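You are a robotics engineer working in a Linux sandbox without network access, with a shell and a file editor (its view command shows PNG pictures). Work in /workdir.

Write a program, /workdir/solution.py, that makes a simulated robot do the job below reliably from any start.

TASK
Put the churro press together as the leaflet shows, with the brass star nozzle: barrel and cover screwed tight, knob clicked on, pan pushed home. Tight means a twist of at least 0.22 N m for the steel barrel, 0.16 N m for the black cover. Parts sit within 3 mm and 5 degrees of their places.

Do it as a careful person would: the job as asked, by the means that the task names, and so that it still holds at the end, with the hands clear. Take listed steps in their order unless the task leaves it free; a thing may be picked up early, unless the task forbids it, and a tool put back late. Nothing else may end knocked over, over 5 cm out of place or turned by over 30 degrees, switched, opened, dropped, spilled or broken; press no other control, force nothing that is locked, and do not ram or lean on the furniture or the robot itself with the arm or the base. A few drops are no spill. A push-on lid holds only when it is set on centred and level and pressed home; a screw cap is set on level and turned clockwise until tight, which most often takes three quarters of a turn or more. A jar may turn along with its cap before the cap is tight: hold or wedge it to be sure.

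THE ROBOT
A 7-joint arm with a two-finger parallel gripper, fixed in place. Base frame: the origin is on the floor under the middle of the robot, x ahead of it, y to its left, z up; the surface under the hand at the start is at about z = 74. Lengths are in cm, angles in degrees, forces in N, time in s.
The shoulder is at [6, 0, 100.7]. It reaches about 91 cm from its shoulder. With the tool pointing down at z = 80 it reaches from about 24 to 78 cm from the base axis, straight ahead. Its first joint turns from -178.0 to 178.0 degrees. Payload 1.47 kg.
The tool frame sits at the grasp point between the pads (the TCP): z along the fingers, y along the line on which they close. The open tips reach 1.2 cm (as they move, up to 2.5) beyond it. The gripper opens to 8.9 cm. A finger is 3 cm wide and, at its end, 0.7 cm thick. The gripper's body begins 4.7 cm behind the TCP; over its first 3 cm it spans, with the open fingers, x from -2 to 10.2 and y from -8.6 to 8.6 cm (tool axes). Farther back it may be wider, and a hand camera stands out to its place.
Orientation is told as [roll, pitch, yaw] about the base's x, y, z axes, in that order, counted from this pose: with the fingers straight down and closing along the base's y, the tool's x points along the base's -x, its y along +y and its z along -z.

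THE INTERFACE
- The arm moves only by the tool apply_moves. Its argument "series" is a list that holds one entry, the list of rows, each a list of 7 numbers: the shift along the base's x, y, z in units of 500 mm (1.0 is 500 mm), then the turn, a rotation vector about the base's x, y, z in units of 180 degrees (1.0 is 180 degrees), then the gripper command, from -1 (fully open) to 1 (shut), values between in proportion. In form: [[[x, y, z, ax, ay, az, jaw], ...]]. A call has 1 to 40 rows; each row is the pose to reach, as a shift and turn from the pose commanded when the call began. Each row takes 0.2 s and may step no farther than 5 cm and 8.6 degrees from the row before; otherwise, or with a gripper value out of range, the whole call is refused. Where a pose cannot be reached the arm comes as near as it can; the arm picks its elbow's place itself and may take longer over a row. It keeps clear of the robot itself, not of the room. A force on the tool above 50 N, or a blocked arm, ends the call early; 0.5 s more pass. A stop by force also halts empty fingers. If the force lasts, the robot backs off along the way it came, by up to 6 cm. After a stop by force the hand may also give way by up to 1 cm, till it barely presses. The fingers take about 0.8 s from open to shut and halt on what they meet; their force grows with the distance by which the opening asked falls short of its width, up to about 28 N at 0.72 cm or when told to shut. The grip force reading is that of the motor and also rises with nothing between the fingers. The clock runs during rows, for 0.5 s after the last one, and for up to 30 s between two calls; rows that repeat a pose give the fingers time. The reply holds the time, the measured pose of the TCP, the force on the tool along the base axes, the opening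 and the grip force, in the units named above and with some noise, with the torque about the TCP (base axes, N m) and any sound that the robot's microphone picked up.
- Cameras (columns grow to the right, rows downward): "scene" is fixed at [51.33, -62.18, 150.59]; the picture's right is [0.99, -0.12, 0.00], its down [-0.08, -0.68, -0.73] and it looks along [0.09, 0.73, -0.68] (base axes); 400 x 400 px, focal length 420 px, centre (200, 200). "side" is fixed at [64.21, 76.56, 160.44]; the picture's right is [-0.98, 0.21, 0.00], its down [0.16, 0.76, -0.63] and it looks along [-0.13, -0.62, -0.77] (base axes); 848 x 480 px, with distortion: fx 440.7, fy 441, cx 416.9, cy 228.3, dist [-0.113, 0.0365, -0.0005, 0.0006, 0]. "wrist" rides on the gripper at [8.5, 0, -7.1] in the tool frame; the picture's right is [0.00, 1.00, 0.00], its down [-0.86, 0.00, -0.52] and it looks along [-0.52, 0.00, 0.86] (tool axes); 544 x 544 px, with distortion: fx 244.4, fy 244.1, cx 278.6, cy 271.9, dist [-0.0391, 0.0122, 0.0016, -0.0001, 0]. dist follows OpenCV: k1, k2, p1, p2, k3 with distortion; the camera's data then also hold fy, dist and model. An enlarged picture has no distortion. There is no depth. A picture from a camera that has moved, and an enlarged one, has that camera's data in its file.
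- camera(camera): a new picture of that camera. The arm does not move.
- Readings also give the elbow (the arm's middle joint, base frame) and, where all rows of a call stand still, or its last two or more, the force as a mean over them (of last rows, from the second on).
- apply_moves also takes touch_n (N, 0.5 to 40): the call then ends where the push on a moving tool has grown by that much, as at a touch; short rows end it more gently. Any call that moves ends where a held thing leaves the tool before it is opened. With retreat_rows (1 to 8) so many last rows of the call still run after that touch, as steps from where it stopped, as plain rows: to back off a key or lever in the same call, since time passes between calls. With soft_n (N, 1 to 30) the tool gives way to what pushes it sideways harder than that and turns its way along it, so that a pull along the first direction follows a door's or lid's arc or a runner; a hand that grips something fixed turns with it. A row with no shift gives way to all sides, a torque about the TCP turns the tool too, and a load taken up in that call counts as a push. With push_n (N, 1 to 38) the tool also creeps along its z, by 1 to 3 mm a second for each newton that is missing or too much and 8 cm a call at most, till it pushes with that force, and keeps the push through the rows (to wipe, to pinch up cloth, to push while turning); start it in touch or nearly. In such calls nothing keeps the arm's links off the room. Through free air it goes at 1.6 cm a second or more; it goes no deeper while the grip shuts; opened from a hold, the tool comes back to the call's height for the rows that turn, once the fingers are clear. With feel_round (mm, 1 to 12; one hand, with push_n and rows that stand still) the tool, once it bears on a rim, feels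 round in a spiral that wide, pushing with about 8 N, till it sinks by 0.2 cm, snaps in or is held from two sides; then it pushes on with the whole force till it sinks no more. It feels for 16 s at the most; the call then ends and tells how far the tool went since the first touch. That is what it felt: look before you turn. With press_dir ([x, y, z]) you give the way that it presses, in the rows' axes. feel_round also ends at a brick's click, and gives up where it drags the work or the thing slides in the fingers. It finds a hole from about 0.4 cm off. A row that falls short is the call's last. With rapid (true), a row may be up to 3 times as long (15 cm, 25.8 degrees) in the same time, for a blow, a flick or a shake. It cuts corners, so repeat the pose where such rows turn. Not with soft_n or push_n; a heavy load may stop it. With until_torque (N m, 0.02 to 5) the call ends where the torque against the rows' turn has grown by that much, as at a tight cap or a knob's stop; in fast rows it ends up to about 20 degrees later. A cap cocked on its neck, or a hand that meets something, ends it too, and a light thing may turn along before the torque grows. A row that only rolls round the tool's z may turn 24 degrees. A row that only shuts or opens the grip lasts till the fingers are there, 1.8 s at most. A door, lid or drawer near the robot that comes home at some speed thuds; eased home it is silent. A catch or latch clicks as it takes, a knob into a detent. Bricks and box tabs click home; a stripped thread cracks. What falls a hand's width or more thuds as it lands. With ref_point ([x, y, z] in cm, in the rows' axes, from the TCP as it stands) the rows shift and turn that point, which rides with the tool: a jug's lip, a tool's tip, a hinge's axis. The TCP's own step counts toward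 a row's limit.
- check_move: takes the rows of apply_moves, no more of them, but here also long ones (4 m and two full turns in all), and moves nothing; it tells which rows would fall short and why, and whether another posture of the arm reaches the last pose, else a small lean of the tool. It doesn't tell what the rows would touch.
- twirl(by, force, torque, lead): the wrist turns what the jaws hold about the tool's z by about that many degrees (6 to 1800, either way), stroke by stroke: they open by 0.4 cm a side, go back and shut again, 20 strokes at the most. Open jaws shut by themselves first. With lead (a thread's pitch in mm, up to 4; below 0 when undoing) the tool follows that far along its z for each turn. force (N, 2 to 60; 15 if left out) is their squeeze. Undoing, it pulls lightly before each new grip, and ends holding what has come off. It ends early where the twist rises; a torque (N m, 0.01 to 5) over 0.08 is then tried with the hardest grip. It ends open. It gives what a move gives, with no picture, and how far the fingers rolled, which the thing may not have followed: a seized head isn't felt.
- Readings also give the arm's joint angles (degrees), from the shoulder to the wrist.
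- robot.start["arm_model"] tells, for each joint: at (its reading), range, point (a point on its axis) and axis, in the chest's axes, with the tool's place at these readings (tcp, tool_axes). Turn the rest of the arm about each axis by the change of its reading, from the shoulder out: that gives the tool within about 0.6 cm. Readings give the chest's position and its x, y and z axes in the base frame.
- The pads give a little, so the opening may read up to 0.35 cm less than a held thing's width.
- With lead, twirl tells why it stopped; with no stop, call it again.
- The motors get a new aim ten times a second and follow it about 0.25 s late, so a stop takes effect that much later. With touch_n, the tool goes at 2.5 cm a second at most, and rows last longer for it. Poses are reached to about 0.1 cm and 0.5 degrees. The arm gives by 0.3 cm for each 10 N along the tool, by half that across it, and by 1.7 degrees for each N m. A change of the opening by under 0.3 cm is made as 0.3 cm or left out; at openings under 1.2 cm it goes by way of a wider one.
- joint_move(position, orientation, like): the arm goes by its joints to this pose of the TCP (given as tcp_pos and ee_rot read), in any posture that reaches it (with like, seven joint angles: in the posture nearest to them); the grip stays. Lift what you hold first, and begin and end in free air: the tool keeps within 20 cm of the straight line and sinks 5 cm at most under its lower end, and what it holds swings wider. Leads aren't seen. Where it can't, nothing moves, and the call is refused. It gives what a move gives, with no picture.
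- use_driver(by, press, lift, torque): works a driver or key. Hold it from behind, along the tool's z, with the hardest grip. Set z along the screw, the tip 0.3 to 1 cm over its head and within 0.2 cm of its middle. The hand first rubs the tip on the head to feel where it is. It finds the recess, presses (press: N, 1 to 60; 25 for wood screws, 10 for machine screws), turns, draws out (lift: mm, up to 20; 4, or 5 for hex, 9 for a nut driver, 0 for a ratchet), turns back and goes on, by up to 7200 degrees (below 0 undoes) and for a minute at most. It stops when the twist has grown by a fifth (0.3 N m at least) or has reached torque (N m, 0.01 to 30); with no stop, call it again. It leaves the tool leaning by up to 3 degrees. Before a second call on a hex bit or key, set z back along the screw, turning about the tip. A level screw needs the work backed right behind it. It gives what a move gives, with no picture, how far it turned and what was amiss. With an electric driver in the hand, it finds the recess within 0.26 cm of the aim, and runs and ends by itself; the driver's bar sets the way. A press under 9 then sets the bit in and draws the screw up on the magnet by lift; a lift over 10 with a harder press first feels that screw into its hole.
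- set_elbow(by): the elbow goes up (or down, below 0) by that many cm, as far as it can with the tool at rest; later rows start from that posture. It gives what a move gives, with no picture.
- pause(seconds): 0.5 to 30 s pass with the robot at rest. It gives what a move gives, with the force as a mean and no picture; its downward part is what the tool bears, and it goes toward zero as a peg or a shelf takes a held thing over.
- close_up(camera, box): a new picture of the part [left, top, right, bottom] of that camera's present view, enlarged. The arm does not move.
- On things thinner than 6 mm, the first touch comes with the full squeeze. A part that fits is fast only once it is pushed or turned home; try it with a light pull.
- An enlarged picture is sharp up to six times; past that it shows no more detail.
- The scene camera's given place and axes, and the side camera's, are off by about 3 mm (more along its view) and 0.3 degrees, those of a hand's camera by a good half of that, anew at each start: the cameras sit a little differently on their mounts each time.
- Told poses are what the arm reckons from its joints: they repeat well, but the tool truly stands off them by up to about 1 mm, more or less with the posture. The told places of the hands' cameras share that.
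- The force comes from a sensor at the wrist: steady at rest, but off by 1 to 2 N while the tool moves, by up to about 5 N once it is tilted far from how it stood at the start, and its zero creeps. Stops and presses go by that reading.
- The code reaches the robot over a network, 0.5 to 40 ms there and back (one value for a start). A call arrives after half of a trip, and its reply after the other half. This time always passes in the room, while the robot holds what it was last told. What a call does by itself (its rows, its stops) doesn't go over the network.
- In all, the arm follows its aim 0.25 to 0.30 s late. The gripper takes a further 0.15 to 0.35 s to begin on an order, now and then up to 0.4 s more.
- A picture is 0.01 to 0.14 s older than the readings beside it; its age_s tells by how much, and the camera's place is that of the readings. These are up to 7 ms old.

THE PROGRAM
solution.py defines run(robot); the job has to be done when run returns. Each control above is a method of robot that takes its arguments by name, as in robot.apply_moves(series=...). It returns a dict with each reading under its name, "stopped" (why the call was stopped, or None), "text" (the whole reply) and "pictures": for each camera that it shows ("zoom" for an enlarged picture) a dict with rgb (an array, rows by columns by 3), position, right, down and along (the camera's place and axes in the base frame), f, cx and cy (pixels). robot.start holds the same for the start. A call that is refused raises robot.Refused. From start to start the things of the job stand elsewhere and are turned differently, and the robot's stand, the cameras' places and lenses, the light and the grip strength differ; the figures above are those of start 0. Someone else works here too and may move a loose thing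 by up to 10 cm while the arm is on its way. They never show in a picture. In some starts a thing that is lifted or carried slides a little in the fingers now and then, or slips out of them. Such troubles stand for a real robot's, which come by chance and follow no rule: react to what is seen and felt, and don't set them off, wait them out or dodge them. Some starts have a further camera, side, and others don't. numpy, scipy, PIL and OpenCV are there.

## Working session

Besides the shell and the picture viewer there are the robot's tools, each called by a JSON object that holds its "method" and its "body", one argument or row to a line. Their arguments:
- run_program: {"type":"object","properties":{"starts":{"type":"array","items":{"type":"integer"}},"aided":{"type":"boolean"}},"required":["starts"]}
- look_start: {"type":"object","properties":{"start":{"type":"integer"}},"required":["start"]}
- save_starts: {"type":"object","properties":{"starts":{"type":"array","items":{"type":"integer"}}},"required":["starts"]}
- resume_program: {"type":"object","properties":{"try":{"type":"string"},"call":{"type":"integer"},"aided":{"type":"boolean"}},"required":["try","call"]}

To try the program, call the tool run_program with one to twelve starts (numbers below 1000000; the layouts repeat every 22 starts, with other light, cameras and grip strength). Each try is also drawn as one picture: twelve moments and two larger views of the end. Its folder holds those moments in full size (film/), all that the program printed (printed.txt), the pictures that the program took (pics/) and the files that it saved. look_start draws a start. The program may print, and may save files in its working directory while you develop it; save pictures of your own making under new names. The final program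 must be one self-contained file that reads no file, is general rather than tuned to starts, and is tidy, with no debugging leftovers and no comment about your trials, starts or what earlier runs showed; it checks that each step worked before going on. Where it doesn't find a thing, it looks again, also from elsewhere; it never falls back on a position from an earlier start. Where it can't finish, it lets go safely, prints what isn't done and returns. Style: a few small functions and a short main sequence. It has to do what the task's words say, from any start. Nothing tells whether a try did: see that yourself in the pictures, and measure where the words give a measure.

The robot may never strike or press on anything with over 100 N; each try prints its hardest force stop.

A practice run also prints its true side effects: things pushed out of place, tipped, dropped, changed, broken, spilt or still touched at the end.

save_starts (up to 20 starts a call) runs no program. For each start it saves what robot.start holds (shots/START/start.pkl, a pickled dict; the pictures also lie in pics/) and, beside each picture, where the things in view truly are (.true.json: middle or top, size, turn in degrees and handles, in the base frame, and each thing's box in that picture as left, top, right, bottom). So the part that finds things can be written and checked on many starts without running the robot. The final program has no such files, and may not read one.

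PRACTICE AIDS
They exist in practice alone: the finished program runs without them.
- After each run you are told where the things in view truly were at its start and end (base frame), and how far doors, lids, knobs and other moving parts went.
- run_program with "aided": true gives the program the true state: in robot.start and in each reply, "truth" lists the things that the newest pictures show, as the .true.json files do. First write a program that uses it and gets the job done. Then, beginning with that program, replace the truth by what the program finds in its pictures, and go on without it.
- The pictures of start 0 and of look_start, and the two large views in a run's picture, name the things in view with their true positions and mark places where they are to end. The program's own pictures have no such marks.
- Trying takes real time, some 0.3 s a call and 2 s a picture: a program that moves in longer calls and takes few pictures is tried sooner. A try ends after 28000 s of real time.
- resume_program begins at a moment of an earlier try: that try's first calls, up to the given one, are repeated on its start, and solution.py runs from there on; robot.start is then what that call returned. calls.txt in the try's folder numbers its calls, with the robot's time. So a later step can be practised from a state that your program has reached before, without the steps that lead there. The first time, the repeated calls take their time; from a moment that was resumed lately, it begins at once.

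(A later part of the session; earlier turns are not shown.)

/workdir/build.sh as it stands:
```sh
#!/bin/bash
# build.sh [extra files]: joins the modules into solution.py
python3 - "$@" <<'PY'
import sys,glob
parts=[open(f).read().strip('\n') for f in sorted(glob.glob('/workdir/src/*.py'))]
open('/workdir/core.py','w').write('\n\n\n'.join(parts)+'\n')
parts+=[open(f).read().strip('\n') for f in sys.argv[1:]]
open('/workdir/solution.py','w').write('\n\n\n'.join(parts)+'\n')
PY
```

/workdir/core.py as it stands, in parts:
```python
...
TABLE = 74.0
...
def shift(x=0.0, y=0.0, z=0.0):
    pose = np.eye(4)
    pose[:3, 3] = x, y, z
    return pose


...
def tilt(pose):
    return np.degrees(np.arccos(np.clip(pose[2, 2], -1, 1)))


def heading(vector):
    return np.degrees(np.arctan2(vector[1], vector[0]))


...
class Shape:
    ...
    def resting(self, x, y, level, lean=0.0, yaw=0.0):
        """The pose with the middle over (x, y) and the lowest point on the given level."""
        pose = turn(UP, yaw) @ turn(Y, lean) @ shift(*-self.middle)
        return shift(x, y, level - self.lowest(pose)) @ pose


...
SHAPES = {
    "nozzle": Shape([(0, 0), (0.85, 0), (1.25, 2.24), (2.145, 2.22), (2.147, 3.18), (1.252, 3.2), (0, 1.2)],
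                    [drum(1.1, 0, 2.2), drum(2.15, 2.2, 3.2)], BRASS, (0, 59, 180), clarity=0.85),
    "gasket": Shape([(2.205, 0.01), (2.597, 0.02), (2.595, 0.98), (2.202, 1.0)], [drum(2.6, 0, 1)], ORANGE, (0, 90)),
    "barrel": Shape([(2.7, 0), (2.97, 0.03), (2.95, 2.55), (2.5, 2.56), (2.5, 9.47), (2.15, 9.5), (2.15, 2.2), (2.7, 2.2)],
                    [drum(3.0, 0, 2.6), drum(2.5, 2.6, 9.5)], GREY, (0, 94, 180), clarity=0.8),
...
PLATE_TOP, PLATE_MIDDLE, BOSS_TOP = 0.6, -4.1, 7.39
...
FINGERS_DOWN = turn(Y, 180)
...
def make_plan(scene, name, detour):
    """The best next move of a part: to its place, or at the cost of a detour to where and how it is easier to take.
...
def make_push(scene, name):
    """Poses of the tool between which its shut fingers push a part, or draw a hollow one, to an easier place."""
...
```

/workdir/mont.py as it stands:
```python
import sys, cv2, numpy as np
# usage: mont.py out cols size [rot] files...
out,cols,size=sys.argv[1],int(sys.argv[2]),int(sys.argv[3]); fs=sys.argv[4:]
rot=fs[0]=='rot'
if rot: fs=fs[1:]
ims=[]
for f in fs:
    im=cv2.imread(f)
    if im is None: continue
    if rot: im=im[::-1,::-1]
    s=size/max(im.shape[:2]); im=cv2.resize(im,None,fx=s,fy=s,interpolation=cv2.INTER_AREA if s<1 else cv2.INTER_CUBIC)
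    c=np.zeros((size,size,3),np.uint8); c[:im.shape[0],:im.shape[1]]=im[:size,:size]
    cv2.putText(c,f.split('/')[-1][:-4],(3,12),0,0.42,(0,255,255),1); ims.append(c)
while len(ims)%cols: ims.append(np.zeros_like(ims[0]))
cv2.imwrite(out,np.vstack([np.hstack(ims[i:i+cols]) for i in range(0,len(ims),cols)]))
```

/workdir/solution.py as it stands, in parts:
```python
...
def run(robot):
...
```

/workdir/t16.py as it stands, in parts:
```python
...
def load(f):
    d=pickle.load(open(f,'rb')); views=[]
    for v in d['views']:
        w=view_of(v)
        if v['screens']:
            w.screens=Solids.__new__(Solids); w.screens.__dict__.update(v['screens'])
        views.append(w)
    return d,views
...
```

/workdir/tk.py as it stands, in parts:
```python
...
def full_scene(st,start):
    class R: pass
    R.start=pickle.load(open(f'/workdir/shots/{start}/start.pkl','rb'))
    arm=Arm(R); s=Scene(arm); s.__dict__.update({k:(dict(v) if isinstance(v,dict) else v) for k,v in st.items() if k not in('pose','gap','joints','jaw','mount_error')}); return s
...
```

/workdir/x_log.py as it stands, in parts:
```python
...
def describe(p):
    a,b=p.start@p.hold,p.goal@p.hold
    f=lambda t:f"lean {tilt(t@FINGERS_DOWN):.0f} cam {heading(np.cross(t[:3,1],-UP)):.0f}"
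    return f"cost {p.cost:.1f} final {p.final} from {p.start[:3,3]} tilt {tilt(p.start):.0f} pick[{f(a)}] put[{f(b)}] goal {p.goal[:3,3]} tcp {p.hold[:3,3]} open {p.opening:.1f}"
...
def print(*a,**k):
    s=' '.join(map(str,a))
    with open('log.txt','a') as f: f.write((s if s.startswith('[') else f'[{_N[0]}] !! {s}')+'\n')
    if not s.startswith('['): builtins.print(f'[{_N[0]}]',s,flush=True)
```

View /workdir/v/a.png

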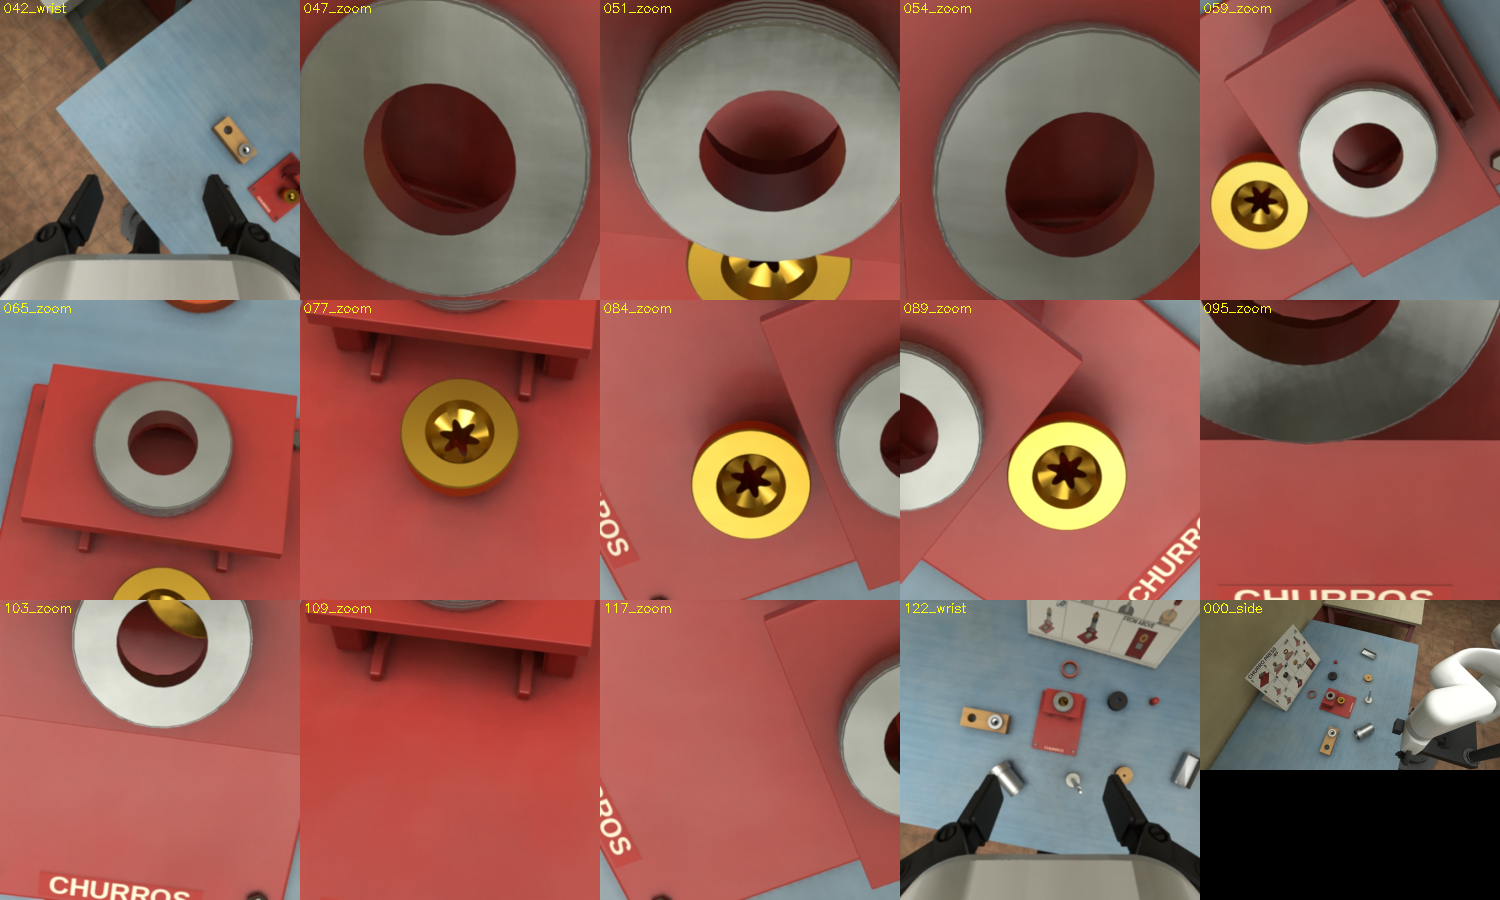

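```bash
cd /workdir && cat tk.py | head -40; grep -n -i "force\|stop" runs/060_start103/calls.txt | head; head -3 runs/060_start103/calls.txt; ls runs/060_start103/film; cat runs/060_start103/pics/005_wrist.json | head -c 900
```

```text
from td import *
def full_scene(st,start):
    class R: pass
    R.start=pickle.load(open(f'/workdir/shots/{start}/start.pkl','rb'))
    arm=Arm(R); s=Scene(arm); s.__dict__.update({k:(dict(v) if isinstance(v,dict) else v) for k,v in st.items() if k not in('pose','gap','joints','jaw','mount_error')}); return s
def describe(p):
    a,b=p.start@p.hold,p.goal@p.hold
    f=lambda t:f"lean {tilt(t@FINGERS_DOWN):.0f} cam {heading(np.cross(t[:3,1],-UP)):.0f}"
    return f"cost {p.cost:.1f} {'FINAL' if p.final else 'table'} pick[{f(a)}] put[{f(b)}] tilt {tilt(p.goal):.0f} tcp {p.hold[:3,3].round(1)} open {p.opening:.1f}"
def one(f):
    d=pickle.load(open(f,'rb')); name=d['name']; st=int(f.split('/')[3][9:]); s=full_scene(d['closeups'][0]['state'],st); s.shunned=[]
    p=pickle.load(open(f.replace('drop_','fit_'),'rb')); sh=SHAPES[name]
    if sh.two_faced and tilt(p)>90: p=p@about(sh.middle,turn(X,180))
    flat,off=s.laid_flat(name,p); s.loose[name]=flat if off<0.3 else shift(z=max(0,TABLE-sh.lowest(p)))@p
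    t0=time.time()
    try: r=describe(make_plan(s,name,6))
    except Setback as e: r='XXXX '+str(e)
    return f"{st:2} {name:7} at {carry(inverse(s.stand),carry(p,sh.middle)).round(1)} t{tilt(p):.0f} off {off:.2f} {r} {time.time()-t0:.0f}s"
if __name__=='__main__':
    with Pool(2) as P:
        for l in P.imap(one,[f for f in FILES if len(sys.argv)<2 or any(k in f for k in sys.argv[1:])]): print(l,flush=True)
1 2.3 s joint_move
2 4.5 s joint_move
3 6.0 s pause
00_0s.png
01_54s.png
02_89s.png
03_144s.png
04_209s.png
05_298s.png
06_474s.png
07_712s.png
08_967s.png
09_1132s.png
10_1347s.png
11_1498s.png
{"position": [49.94, 31.95, 115.97], "right": [0.5886, -0.8084, 0.0013], "down": [-0.8084, -0.5886, -0.0051], "along": [0.0049, 0.002, -1.0], "f": 244.4, "cx": 278.6, "cy": 271.9, "fy": 244.1, "dist": [-0.0391, 0.0122, 0.0016, -0.0001, 0], "model": "radial", "age_s": 0.033}
```

View /workdir/runs/060_start103/film.png

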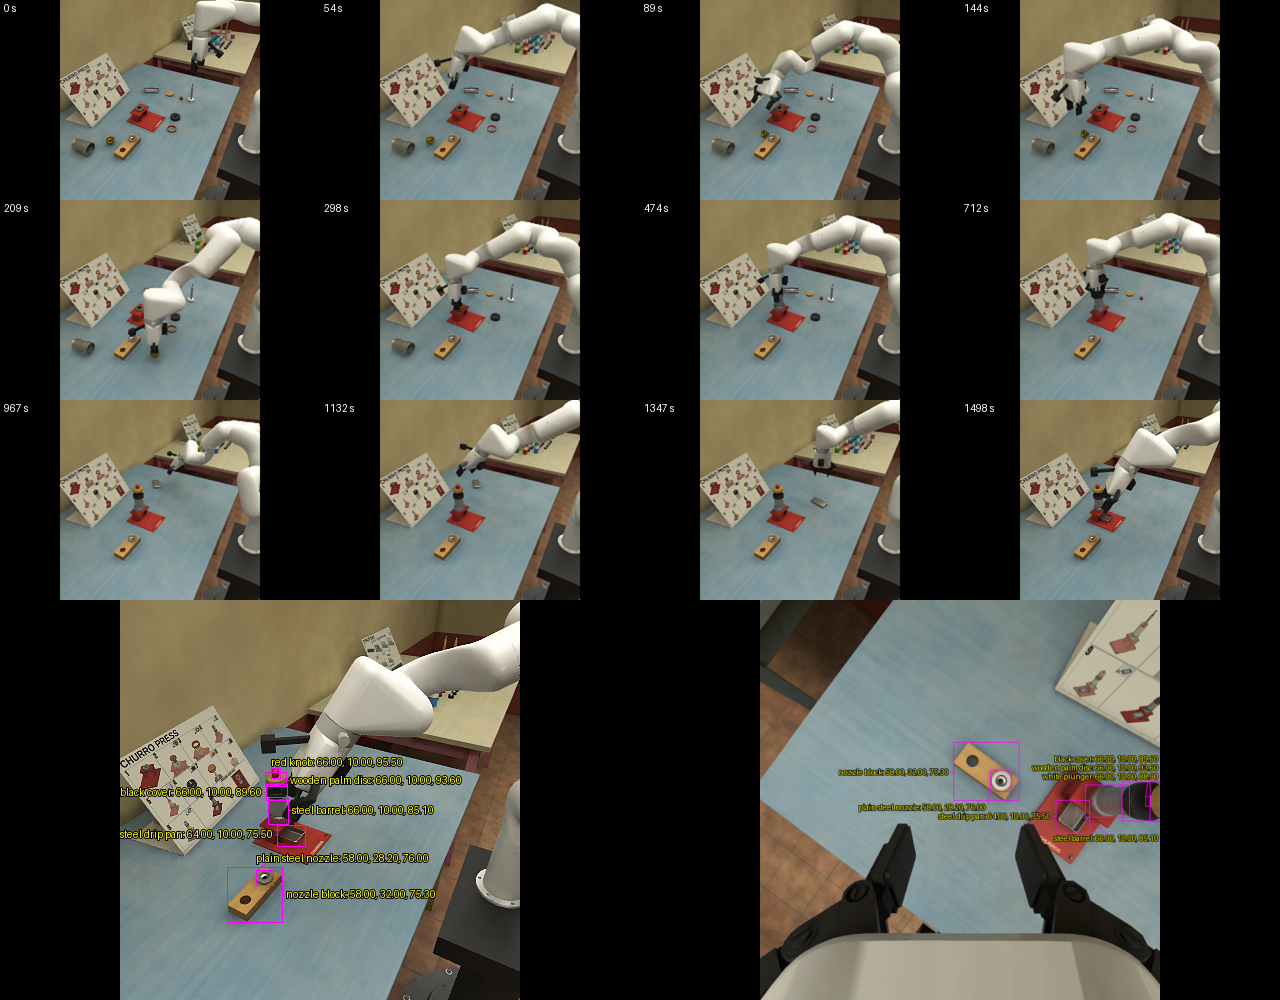

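```bash
cd /workdir && ./build.sh x_log.py && cat > u1.py <<'E'
from tk import *
import core
st=pickle.load(open(sorted(glob.glob('runs/057_start87/s*.pkl'))[0],'rb'))
def scene_at(sx,x,y,lean=0,name='nozzle'):
    s=full_scene(st,0); s.stand=shift(sx,10,TABLE); s.loose={}; s.fitted={}; s.shunned=[]
    s.leaflet=st['leaflet']
    s.loose[name]=SHAPES[name].resting(sx+x,10+y,TABLE+PLATE_TOP,lean)
    return s
def one(a):
    s=scene_at(*a); t0=time.time()
    p=make_plan(s,'nozzle',6)
    if p.hold is not None: r=describe(p)
    else:
        q=make_push(s,'nozzle'); r='PUSH '+('none' if q is None else f"{(q[1]-q[0])[:2,3].round(1)} lean {tilt(q[0]@FINGERS_DOWN):.0f} dir {heading(q[0][:,2]):.0f}")
    return f"{a} {r} {time.time()-t0:.0f}s"
if __name__=='__main__':
    s=scene_at(66,0,0); k=s.arm.kinematics; print(k.length,k.wrist_back,k.wrist_aside,st['leaflet'][:3,3])
    A=[(sx,x,y) for sx in (66,71) for y in (0,-1.2) for x in (-5,-4,-3,-2,-1,0,1,1.6)]
    with Pool(2) as P:
        for l in P.imap(one,A): print(l,flush=True)
E
timeout 560 python3 u1.py
```

```text
64.87904932379313 -24.682116687534887 7.604900776664481 [ 85.457 -13.495  74.   ]
(66, -5, 0) cost 2.5 FINAL pick[lean 0 cam -0] put[lean 0 cam 15] tilt 0 tcp [-1.   0.   4.7] open 5.9 1s
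(66, -4, 0) cost 4.5 FINAL pick[lean 10 cam -0] put[lean 10 cam 15] tilt 0 tcp [-1.4  0.   4.7] open 5.9 2s
(66, -3, 0) cost 12.0 table pick[lean 30 cam -0] put[lean 30 cam 52] tilt 0 tcp [-1.6  0.   3.1] open 5.9 23s
(66, -2, 0) cost 16.8 table pick[lean 50 cam -0] put[lean 50 cam -8] tilt 0 tcp [-2.1  0.   2.9] open 5.1 24s
(66, -1, 0) PUSH none 21s
(66, 0, 0) PUSH none 12s
(66, 1, 0) PUSH none 11s
(66, 1.6, 0) PUSH none 11s
(66, -5, -1.2) cost 2.5 FINAL pick[lean 0 cam -0] put[lean 0 cam 15] tilt 0 tcp [-1.   0.   4.7] open 5.9 0s
(66, -4, -1.2) cost 4.5 FINAL pick[lean 10 cam -0] put[lean 10 cam 15] tilt 0 tcp [-1.4  0.   4.7] open 5.9 1s
(66, -3, -1.2) cost 12.0 table pick[lean 40 cam -0] put[lean 40 cam -8] tilt 0 tcp [-1.8  0.   3.4] open 5.9 13s
(66, -2, -1.2) PUSH none 20s
(66, -1, -1.2) PUSH none 13s
(66, 0, -1.2) PUSH none 9s
(66, 1, -1.2) PUSH none 9s
(66, 1.6, -1.2) PUSH none 9s
(71, -5, 0) cost 2.6 FINAL pick[lean 0 cam -0] put[lean 0 cam 15] tilt 0 tcp [-1.   0.   4.7] open 5.9 0s
(71, -4, 0) cost 4.6 FINAL pick[lean 10 cam -0] put[lean 10 cam 15] tilt 0 tcp [-1.4  0.   4.7] open 5.9 1s
(71, -3, 0) cost 11.9 table pick[lean 30 cam -0] put[lean 30 cam 52] tilt 0 tcp [-1.6  0.   3.1] open 5.9 17s
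(71, -2, 0) cost 16.8 table pick[lean 50 cam -0] put[lean 50 cam -8] tilt 0 tcp [-2.1  0.   2.9] open 5.1 16s
(71, -1, 0) PUSH none 18s
(71, 0, 0) PUSH none 11s
(71, 1, 0) PUSH none 10s
(71, 1.6, 0) PUSH none 9s
(71, -5, -1.2) cost 2.6 FINAL pick[lean 0 cam -0] put[lean 0 cam 15] tilt 0 tcp [-1.   0.   4.7] open 5.9 0s
(71, -4, -1.2) cost 4.6 FINAL pick[lean 10 cam -0] put[lean 10 cam 15] tilt 0 tcp [-1.4  0.   4.7] open 5.9 1s
(71, -3, -1.2) cost 12.0 table pick[lean 30 cam -0] put[lean 30 cam 52] tilt 0 tcp [-1.6  0.   3.1] open 5.9 12s
(71, -2, -1.2) PUSH none 16s
(71, -1, -1.2) PUSH none 11s
(71, 0, -1.2) PUSH none 8s
(71, 1, -1.2) PUSH none 8s
(71, 1.6, -1.2) PUSH none 8s
```

{"method": "run_program", "body": {
  "starts": [103,108]
}}

```text
start 103: the program ran to its end; ended at 956 s after 466 calls; force stops 0; side effects: none; picture: runs/061_start103/film.png
truly, at the start (base frame, cm): brass star nozzle middle [67.2, 34.0, 75.6], turned 180.0 degrees; orange gasket middle [45.2, 10.0, 74.5], turned -122.0 degrees; white plunger middle [46.3, -20.7, 80.5], turned -60.0 degrees; wooden palm disc middle [61.9, -20.2, 74.7], turned 79.0 degrees; steel drip pan middle [75.4, -17.6, 74.9], turned -62.0 degrees; steel barrel middle [76.0, 43.3, 76.8], turned 4.0 degrees; black cover middle [47.6, 0.5, 74.8], turned -73.0 degrees; red knob middle [52.6, -19.2, 75.1], turned -70.0 degrees
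truly, at the end (base frame, cm): brass star nozzle middle [65.9, 9.9, 80.8], turned 169.0 degrees; orange gasket middle [66.0, 9.9, 81.9], turned -122.0 degrees; white plunger middle [66.1, 10.0, 88.9], turned -17.0 degrees; wooden palm disc middle [66.1, 10.0, 93.6], turned 108.0 degrees; steel drip pan middle [64.0, 10.0, 75.5], turned 90.0 degrees; steel barrel middle [66.0, 10.0, 85.1], turned -112.0 degrees; black cover middle [66.0, 10.0, 89.6], turned -52.0 degrees; red knob middle [66.1, 10.0, 95.5], turned -47.0 degrees; plain steel nozzle middle [58.0, 28.2, 76.0], turned -90.0 degrees; nozzle block middle [58.0, 32.0, 75.3], turned -90.0 degrees
[149] Setback: the arm was stopped on its way: the held thing left the tool; the commanded pose is now the measured one.
[373] Setback: the pan has slipped.
[466] The churro press is put together.

start 108: the program ran to its end; ended at 1202 s after 601 calls; force stops 0; side effects: none; picture: runs/061_start108/film.png
truly, at the start (base frame, cm): brass star nozzle middle [65.1, 9.1, 76.2], turned -67.0 degrees; orange gasket middle [83.8, 9.9, 74.5], turned -9.0 degrees; white plunger middle [50.3, 2.6, 80.5], turned -107.0 degrees; wooden palm disc middle [54.6, -12.5, 74.7], turned 133.0 degrees; steel drip pan middle [59.8, -32.2, 74.9], turned -105.0 degrees; steel barrel middle [47.4, 21.7, 76.8], turned -131.0 degrees; black cover middle [76.7, -6.4, 74.8], turned 141.0 degrees; red knob middle [79.1, -17.9, 75.1], turned 127.0 degrees; plain steel nozzle middle [63.0, 28.2, 76.0], turned -90.0 degrees
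truly, at the end (base frame, cm): brass star nozzle middle [71.0, 10.0, 80.8], turned -49.0 degrees; orange gasket middle [71.0, 10.0, 81.9], turned 33.0 degrees; white plunger middle [71.0, 10.0, 88.9], turned -92.0 degrees; wooden palm disc middle [71.0, 10.0, 93.6], turned 164.0 degrees; steel drip pan middle [69.0, 10.0, 75.5], turned -90.0 degrees; steel barrel middle [71.0, 10.0, 85.1], turned -160.0 degrees; black cover middle [71.0, 10.0, 89.6], turned 157.0 degrees; red knob middle [71.0, 10.0, 95.5], turned 158.0 degrees; plain steel nozzle middle [63.0, 28.2, 76.0], turned -90.0 degrees; nozzle block middle [63.0, 32.0, 75.3], turned -90.0 degrees
[183] Setback: the arm was stopped on its way: the held thing left the tool; the commanded pose is now the measured one.
[469] Setback: the pan has slipped.
[503] Setback: the arm was stopped on its way: the held thing left the tool; the commanded pose is now the measured one.
[545] Setback: the pan has slipped.
[601] The churro press is put together.
```

```bash
cd /workdir && cp final_v60.py solution.py && python3 - <<'E'
import re
L=[l.split() for l in open('runs/060_start103/calls.txt')]
ab={'joint_move':'j','pause':'p','camera':'C','close_up':'Z','apply_moves':'A','twirl':'T'}
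out='';t0=0
for n,t,_,c,*r in L:
    t=float(t); k=ab.get(c,c)
    if int(n)%25==0: out+=f"\n[{n} @{t:.0f}] "
    out+= f"A{t-t0:.1f} " if k=='A' else f"T{t-t0:.0f} " if k=='T' else k
    t0=t
print(out)
E
```

```text
jjpCjpCjjpCjjpZjpZjpZjpZ
[25 @54] jjjpZjpCZA3.0 jjjjpZpjjjjpA1.8 CZ
[50 @84] jjjpZjjjjjjpZjjpCjpA2.0 CZjjj
[75 @127] pZjjjpZA10.7 jjpZA1.6 A1.8 A1.0 A1.7 A2.2 jjjjjjjp
[100 @166] ZA2.3 A2.1 A1.6 A1.3 jjpA1.7 CZjpZjjpZA8.4 jpZA1.6 A1.2 A1.0 
[125 @207] A1.8 A2.0 pA2.0 jjpCjpA1.6 CZjpZjjpZA8.7 jpZA1.6 
[150 @245] A1.2 A0.9 A2.2 A2.2 jjpZZZA2.6 A1.0 A1.0 A3.6 A1.8 A1.2 ZjjpCZA2.2 jj
[175 @278] pZA1.7 A1.0 A1.0 A1.8 A2.2 jjjpZZA2.6 A1.0 A1.0 A1.7 ZA1.7 A1.2 A1.2 A1.5 A3.5 A2.6 A1.7 
[200 @311] A1.2 A1.8 ZjjpCZA5.0 jjpZA1.6 A2.8 A1.0 A1.8 A2.2 jjjjjpZ
[225 @344] ZA3.1 A1.9 A1.6 A1.5 jjpA1.8 CZjpZjjpZA14.0 jpZA1.7 A2.8 A1.0 
[250 @393] A1.7 A2.2 jjjjjjjjpZZA3.6 A2.2 A1.6 A1.5 jjjjjjpA1.6 
[275 @426] CZjjjpZjjjpZA8.4 jpZA1.6 A2.4 A0.9 A2.2 A2.1 jjpZ
[300 @464] ZZA4.3 A1.0 A1.0 A2.3 A17.4 T44 T39 A1.4 A1.3 ZjjpCZA2.8 jpZA1.7 A2.8 A1.0 A1.8 
[325 @597] A2.1 pZZA3.0 jjpA1.8 jjpCjjpA1.9 CZjjjpZj
[350 @628] jjpZA6.9 jpZA1.6 A2.8 A1.0 A1.6 A2.2 jjjpZZA3.9 A1.0 A1.0 A8.1 A1.6 A1.6 
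[375 @674] ZjjjpCZA2.9 jpZA1.6 A1.5 A1.1 A1.8 A3.0 jjjpZZA2.6 A1.0 A0.9 
[400 @712] A7.4 A17.2 T56 T38 A1.5 A1.2 ZjjjpCZA2.3 jpZA1.6 A1.3 A1.0 A2.7 A2.2 jjp
[425 @849] ZZA3.4 A1.0 A1.0 A4.2 A1.5 A1.2 ZjjjjpCZA2.4 jpZA1.6 A1.7 A0.9 A1.8 A2.2 
[450 @884] jjpZZA3.4 A1.0 A1.0 A1.6 A4.0 A1.7 A1.2 A1.0 A2.0 A4.2 A2.6 A2.6 A1.2 A1.9 Zjjjjj
[475 @925] pCZA7.1 jjpZA1.7 A1.6 A1.0 A1.7 A2.2 jpA2.0 jjpCjjpA1.6 C
[500 @966] ZjjjpZjjjpZjjjpCjjpCjjpCj
[525 @1018] pCjjpCjjpCjjpCjjpA1.2 CZjpZjj
[550 @1051] pZjpCjpA1.2 CZjjjjjpZjjjjjpZj
[575 @1117] jjpA1.1 CZjjjjjpZjjjjjpZjpA1.2 CZ
[600 @1160] jjjjjpZjjjjjpZjjjpZA4.3 jjpZZ
[625 @1207] A1.7 A1.8 A0.9 A2.2 A2.1 jjpA2.0 jjpCjjpA1.5 CZjjjjpZ
[650 @1243] jjjjpZjjpZA15.2 jpZA1.7 A1.5 A1.0 A2.3 A2.2 jjjjjp
[675 @1300] ZZA2.7 A2.1 A1.8 A1.2 jpA1.6 CZjpZjjpZA25.5 jjjjjj
[700 @1357] jjjpZA1.6 A2.9 A0.9 A2.2 A2.2 jjjjjjjjjjpZZA1.8 A2.1 
[725 @1392] A3.1 A1.8 A1.0 jjjjjjpA1.6 CZjpZjjpZjpZA6.1 j
[750 @1445] jpZA1.7 A1.6 A1.0 A2.1 A2.2 jjjjjjpZZA3.6 A2.1 A1.2 A1.0 A4.3 A6.0 A1.7 A2.3 
[775 @1491] A1.6 A1.2 ZjjpC
```

```bash
cd /workdir && printf 'def run(robot):\n    print(robot.start["text"])\n' > solution.py
```

```text
(no output)
```

{"method": "resume_program", "body": {
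  "try": "060_start103",
  "call": 420
}}

```text
start 103: the program ran to its end; ended at 842 s after 0 calls; force stops 1, the hardest at 50 N; side effects: ch pad is still touched; picture: runs/062_start103/film.png
truly, at the start (base frame, cm): brass star nozzle middle [67.2, 34.0, 75.6], turned 180.0 degrees; orange gasket middle [45.2, 10.0, 74.5], turned -122.0 degrees; white plunger middle [46.3, -20.7, 80.5], turned -60.0 degrees; wooden palm disc middle [61.9, -20.2, 74.7], turned 79.0 degrees; steel drip pan middle [75.4, -17.6, 74.9], turned -62.0 degrees; steel barrel middle [76.0, 43.3, 76.8], turned 4.0 degrees; black cover middle [47.6, 0.5, 74.8], turned -73.0 degrees; red knob middle [52.6, -19.2, 75.1], turned -70.0 degrees
truly, at the end (base frame, cm): brass star nozzle middle [66.0, 10.0, 80.8], turned -149.0 degrees; orange gasket middle [66.0, 10.0, 81.9], turned -120.0 degrees; white plunger middle [66.0, 10.0, 88.9], turned -47.0 degrees; wooden palm disc middle [61.9, -20.3, 74.7], turned 79.0 degrees; steel drip pan middle [75.4, -17.6, 74.9], turned -62.0 degrees; steel barrel middle [66.0, 10.0, 85.1], turned 178.0 degrees; black cover middle [66.0, 10.0, 89.6], turned -87.0 degrees; red knob middle [52.6, -19.2, 75.1], turned -70.0 degrees
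time: 841.9
tcp_pos: [61.97, -20.33, 76.41]
ee_rot: [0.1, -0.1, 165.0]
ft_force: [-0.3, -0.4, -0.4]
mean force: [-0.21, -0.37, -0.2]
ft_torque: [0.06, -0.04, 0.0]
finger_gap: 5.4
gripper_force: 28.1
joint angles: [-19.3, 39.0, -0.8, 96.7, 0.7, 44.4, -5.3]
elbow: [27.19, -7.5, 120.2]
joints allow a turn about the tool's z of: [210.0, -200.0]
chest position: [0.01, 0.0, 100.7]
chest axes: [[1.0, 0.0, 0.0], [0.0, 1.0, 0.0], [0.0, 0.0, 1.0]]
stops so far: 1, the hardest at 50 N
```

{"method": "resume_program", "body": {
  "try": "060_start103",
  "call": 306
}}

```text
start 103: the program ran to its end; ended at 491 s after 0 calls; force stops 1, the hardest at 50 N; side effects: ch barrel is still touched; picture: runs/063_start103/film.png
truly, at the start (base frame, cm): brass star nozzle middle [67.2, 34.0, 75.6], turned 180.0 degrees; orange gasket middle [45.2, 10.0, 74.5], turned -122.0 degrees; white plunger middle [46.3, -20.7, 80.5], turned -60.0 degrees; wooden palm disc middle [61.9, -20.2, 74.7], turned 79.0 degrees; steel drip pan middle [75.4, -17.6, 74.9], turned -62.0 degrees; steel barrel middle [76.0, 43.3, 76.8], turned 4.0 degrees; black cover middle [47.6, 0.5, 74.8], turned -73.0 degrees; red knob middle [52.6, -19.2, 75.1], turned -70.0 degrees
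truly, at the end (base frame, cm): brass star nozzle middle [66.0, 10.0, 80.8], turned -149.0 degrees; orange gasket middle [66.0, 10.0, 81.9], turned -120.0 degrees; white plunger middle [46.3, -20.7, 80.5], turned -60.0 degrees; wooden palm disc middle [61.9, -20.2, 74.7], turned 79.0 degrees; steel drip pan middle [75.4, -17.6, 74.9], turned -62.0 degrees; steel barrel middle [66.0, 10.0, 85.7], turned -180.0 degrees; black cover middle [47.6, 0.5, 74.8], turned -73.0 degrees; red knob middle [52.6, -19.2, 75.1], turned -70.0 degrees; plain steel nozzle middle [58.0, 28.2, 76.0], turned -90.0 degrees; nozzle block middle [58.0, 32.0, 75.3], turned -90.0 degrees; leaflet middle [96.3, 11.0, 87.3], turned -82.0 degrees
time: 491.1
tcp_pos: [65.97, 10.01, 89.09]
ee_rot: [0.1, 0.9, -164.7]
ft_force: [9.5, 1.4, -4.2]
mean force: [0.68, -0.09, 2.37]
ft_torque: [-0.01, -0.1, 0.02]
finger_gap: 4.84
gripper_force: 25.2
joint angles: [8.7, 29.7, 0.9, 89.3, -0.5, 60.1, -5.6]
elbow: [24.89, 3.0, 123.5]
joints allow a turn about the tool's z of: [210.0, -190.0]
the tool went since the first touch: [-0.01, -0.01, -0.04]
chest position: [0.04, 0.0, 100.7]
chest axes: [[1.0, 0.0, -0.0003], [0.0, 1.0, -0.0001], [0.0003, 0.0001, 1.0]]
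stops so far: 1, the hardest at 50 N
```

{"method": "resume_program", "body": {
  "try": "060_start103",
  "call": 163
}}

```text
start 103: the program ran to its end; ended at 265 s after 0 calls; force stops 0; side effects: ch star is still touched; picture: runs/064_start103/film.png
truly, at the start (base frame, cm): brass star nozzle middle [67.2, 34.0, 75.6], turned 180.0 degrees; orange gasket middle [45.2, 10.0, 74.5], turned -122.0 degrees; white plunger middle [46.3, -20.7, 80.5], turned -60.0 degrees; wooden palm disc middle [61.9, -20.2, 74.7], turned 79.0 degrees; steel drip pan middle [75.4, -17.6, 74.9], turned -62.0 degrees; steel barrel middle [76.0, 43.3, 76.8], turned 4.0 degrees; black cover middle [47.6, 0.5, 74.8], turned -73.0 degrees; red knob middle [52.6, -19.2, 75.1], turned -70.0 degrees
truly, at the end (base frame, cm): brass star nozzle middle [66.1, 10.0, 80.8], turned -150.0 degrees; orange gasket middle [45.2, 10.0, 74.5], turned -122.0 degrees; white plunger middle [46.3, -20.7, 80.5], turned -60.0 degrees; wooden palm disc middle [61.9, -20.2, 74.7], turned 79.0 degrees; steel drip pan middle [75.4, -17.6, 74.9], turned -62.0 degrees; steel barrel middle [76.0, 43.3, 76.8], turned 4.0 degrees; black cover middle [47.6, 0.5, 74.8], turned -73.0 degrees; red knob middle [52.6, -19.2, 75.1], turned -70.0 degrees; plain steel nozzle middle [58.0, 28.2, 76.0], turned -90.0 degrees; nozzle block middle [58.0, 32.0, 75.3], turned -90.0 degrees; leaflet middle [96.3, 11.0, 87.3], turned -82.0 degrees
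time: 264.7
tcp_pos: [66.14, 10.09, 84.03]
ee_rot: [0.7, -1.3, -135.1]
ft_force: [-0.1, 0.0, -0.5]
ft_torque: [0.0, 0.01, -0.01]
finger_gap: 4.28
gripper_force: 27.7
joint angles: [9.4, 34.8, 0.7, 89.6, -2.0, 56.3, -33.9]
elbow: [26.69, 3.52, 121.81]
joints allow a turn about the tool's z of: [240.0, -160.0]
chest position: [0.01, 0.0, 100.7]
chest axes: [[1.0, 0.0, 0.0], [0.0, 1.0, 0.0], [0.0, 0.0, 1.0]]
stopped in row 16: the force on the tool changed by as much as was asked; the commanded pose now lies on the row's line, as far along as the tool got
```

{"method": "resume_program", "body": {
  "try": "060_start103",
  "call": 199
}}

```text
start 103: the program ran to its end; ended at 312 s after 0 calls; force stops 0; side effects: ch star is still touched; ch gasket is still touched; picture: runs/065_start103/film.png
truly, at the start (base frame, cm): brass star nozzle middle [67.2, 34.0, 75.6], turned 180.0 degrees; orange gasket middle [45.2, 10.0, 74.5], turned -122.0 degrees; white plunger middle [46.3, -20.7, 80.5], turned -60.0 degrees; wooden palm disc middle [61.9, -20.2, 74.7], turned 79.0 degrees; steel drip pan middle [75.4, -17.6, 74.9], turned -62.0 degrees; steel barrel middle [76.0, 43.3, 76.8], turned 4.0 degrees; black cover middle [47.6, 0.5, 74.8], turned -73.0 degrees; red knob middle [52.6, -19.2, 75.1], turned -70.0 degrees
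truly, at the end (base frame, cm): brass star nozzle middle [66.1, 10.0, 80.8], turned -149.0 degrees; orange gasket middle [66.1, 10.0, 81.9], turned -121.0 degrees; white plunger middle [46.3, -20.7, 80.5], turned -60.0 degrees; wooden palm disc middle [61.9, -20.2, 74.7], turned 79.0 degrees; steel drip pan middle [75.4, -17.6, 74.9], turned -62.0 degrees; steel barrel middle [76.0, 43.3, 76.8], turned 4.0 degrees; black cover middle [47.6, 0.5, 74.8], turned -73.0 degrees; red knob middle [52.6, -19.2, 75.1], turned -70.0 degrees; plain steel nozzle middle [58.0, 28.2, 76.0], turned -90.0 degrees; nozzle block middle [58.0, 32.0, 75.3], turned -90.0 degrees; leaflet middle [96.3, 11.0, 87.3], turned -82.0 degrees
time: 312.0
tcp_pos: [66.21, 9.86, 84.83]
ee_rot: [0.0, 0.4, -165.3]
ft_force: [-8.5, -1.6, 22.8]
mean force: [-7.9, -1.7, 18.48]
ft_torque: [0.01, 0.4, 0.09]
finger_gap: 3.47
gripper_force: 4.2
joint angles: [9.5, 33.7, -0.3, 90.4, 0.2, 55.6, -5.6]
elbow: [26.29, 3.4, 122.2]
joints allow a turn about the tool's z of: [210.0, -200.0]
chest position: [-0.08, 0.0, 100.71]
chest axes: [[1.0, 0.0, 0.0007], [0.0, 1.0, 0.0001], [-0.0007, -0.0001, 1.0]]
```

{"method": "resume_program", "body": {
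  "try": "060_start103",
  "call": 252
}}

```text
start 103: the program ran to its end; ended at 401 s after 0 calls; force stops 0; side effects: none; picture: runs/066_start103/film.png
truly, at the start (base frame, cm): brass star nozzle middle [67.2, 34.0, 75.6], turned 180.0 degrees; orange gasket middle [45.2, 10.0, 74.5], turned -122.0 degrees; white plunger middle [46.3, -20.7, 80.5], turned -60.0 degrees; wooden palm disc middle [61.9, -20.2, 74.7], turned 79.0 degrees; steel drip pan middle [75.4, -17.6, 74.9], turned -62.0 degrees; steel barrel middle [76.0, 43.3, 76.8], turned 4.0 degrees; black cover middle [47.6, 0.5, 74.8], turned -73.0 degrees; red knob middle [52.6, -19.2, 75.1], turned -70.0 degrees
truly, at the end (base frame, cm): brass star nozzle middle [66.0, 10.0, 80.8], turned -149.0 degrees; orange gasket middle [66.1, 10.1, 81.9], turned -121.0 degrees; white plunger middle [46.3, -20.7, 80.5], turned -60.0 degrees; wooden palm disc middle [61.9, -20.2, 74.7], turned 79.0 degrees; steel drip pan middle [75.4, -17.6, 74.9], turned -62.0 degrees; steel barrel middle [61.1, 45.9, 76.8], turned -78.0 degrees; black cover middle [47.6, 0.5, 74.8], turned -73.0 degrees; red knob middle [52.6, -19.2, 75.1], turned -70.0 degrees; nozzle block middle [58.0, 32.0, 75.3], turned -90.0 degrees; plain steel nozzle middle [58.0, 28.2, 76.0], turned -90.0 degrees
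time: 401.0
tcp_pos: [41.78, 35.15, 85.0]
ee_rot: [-0.2, -23.5, 146.8]
ft_force: [-0.3, -0.1, -0.6]
ft_torque: [0.04, -0.01, 0.0]
finger_gap: 0.0
gripper_force: 20.6
joint angles: [30.8, 20.3, 5.5, 111.5, 23.7, 59.0, 55.1]
elbow: [18.69, 8.22, 126.41]
chest position: [0.01, 0.0, 100.7]
chest axes: [[1.0, 0.0, 0.0], [0.0, 1.0, 0.0], [0.0, 0.0, 1.0]]
```

{"method": "resume_program", "body": {
  "try": "060_start103",
  "call": 304
}}

```text
start 103: the program ran to its end; ended at 477 s after 0 calls; force stops 0; side effects: none; picture: runs/067_start103/film.png
truly, at the start (base frame, cm): brass star nozzle middle [67.2, 34.0, 75.6], turned 180.0 degrees; orange gasket middle [45.2, 10.0, 74.5], turned -122.0 degrees; white plunger middle [46.3, -20.7, 80.5], turned -60.0 degrees; wooden palm disc middle [61.9, -20.2, 74.7], turned 79.0 degrees; steel drip pan middle [75.4, -17.6, 74.9], turned -62.0 degrees; steel barrel middle [76.0, 43.3, 76.8], turned 4.0 degrees; black cover middle [47.6, 0.5, 74.8], turned -73.0 degrees; red knob middle [52.6, -19.2, 75.1], turned -70.0 degrees
truly, at the end (base frame, cm): brass star nozzle middle [66.0, 10.0, 80.8], turned -149.0 degrees; orange gasket middle [66.1, 10.1, 81.9], turned -121.0 degrees; white plunger middle [46.3, -20.7, 80.5], turned -60.0 degrees; wooden palm disc middle [61.9, -20.2, 74.7], turned 79.0 degrees; steel drip pan middle [75.4, -17.6, 74.9], turned -62.0 degrees; steel barrel middle [61.1, 45.9, 76.8], turned -78.0 degrees; black cover middle [47.6, 0.5, 74.8], turned -73.0 degrees; red knob middle [52.6, -19.2, 75.1], turned -70.0 degrees; plain steel nozzle middle [58.0, 28.2, 76.0], turned -90.0 degrees; nozzle block middle [58.0, 32.0, 75.3], turned -90.0 degrees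; leaflet middle [96.3, 11.0, 87.3], turned -82.0 degrees
time: 477.1
tcp_pos: [66.01, 10.0, 90.73]
ee_rot: [0.1, 0.2, -164.8]
ft_force: [0.0, 0.0, -0.2]
ft_torque: [0.0, 0.0, 0.0]
finger_gap: 0.0
gripper_force: 21.9
joint angles: [9.4, 29.5, 0.0, 86.8, -0.1, 63.5, -5.6]
elbow: [24.79, 3.12, 123.61]
joints allow a turn about the tool's z of: [200.0, -180.0]
chest position: [0.01, 0.0, 100.7]
chest axes: [[1.0, 0.0, 0.0], [0.0, 1.0, 0.0], [0.0, 0.0, 1.0]]
```

```bash
cd /workdir && cp final_v60.py solution.py && python3 - <<'E'
import glob,json,subprocess
L=[l.split() for l in open('runs/060_start103/calls.txt')]
shots=[int(l[0]) for l in L if l[3] in('camera','close_up')]
P=sorted(f for f in glob.glob('runs/060_start103/pics/*.png') if '/000_' not in f)
print(len(shots),len(P))
sel=[(n,f) for n,f in zip(shots,P) if 205<=n<=312]
for n,f in sel: print(n,f.split('/')[-1],json.load(open(f[:-3]+'json'))['position'])
subprocess.run(['python3','mont.py','v/a.png','6','250']+[f for n,f in sel])
E
```

```text
158 158
206 237_wrist.png [66.18, 37.44, 104.63]
207 238_zoom.png [66.18, 37.44, 104.63]
212 243_zoom.png [75.07, 43.12, 94.6]
224 256_zoom.png [42.93, 33.99, 92.58]
225 257_zoom.png [42.93, 33.99, 92.58]
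234 267_wrist.png [48.41, 43.35, 104.62]
235 268_zoom.png [48.41, 43.35, 104.62]
238 271_zoom.png [37.69, 46.91, 104.57]
242 275_zoom.png [50.74, 32.39, 104.61]
246 280_zoom.png [53.2, 27.5, 87.21]
261 296_zoom.png [36.7, 32.84, 94.99]
262 297_zoom.png [36.71, 32.84, 94.99]
275 311_wrist.png [48.37, 43.41, 106.55]
276 312_zoom.png [48.37, 43.41, 106.55]
281 317_zoom.png [31.71, 28.35, 106.54]
286 322_zoom.png [37.68, 46.92, 106.48]
290 327_zoom.png [45.97, 41.88, 95.36]
299 336_zoom.png [68.16, 10.6, 99.6]
300 337_zoom.png [68.16, 10.6, 99.6]
301 338_zoom.png [68.16, 10.6, 99.6]
311 351_zoom.png [64.15, 1.59, 100.48]
```

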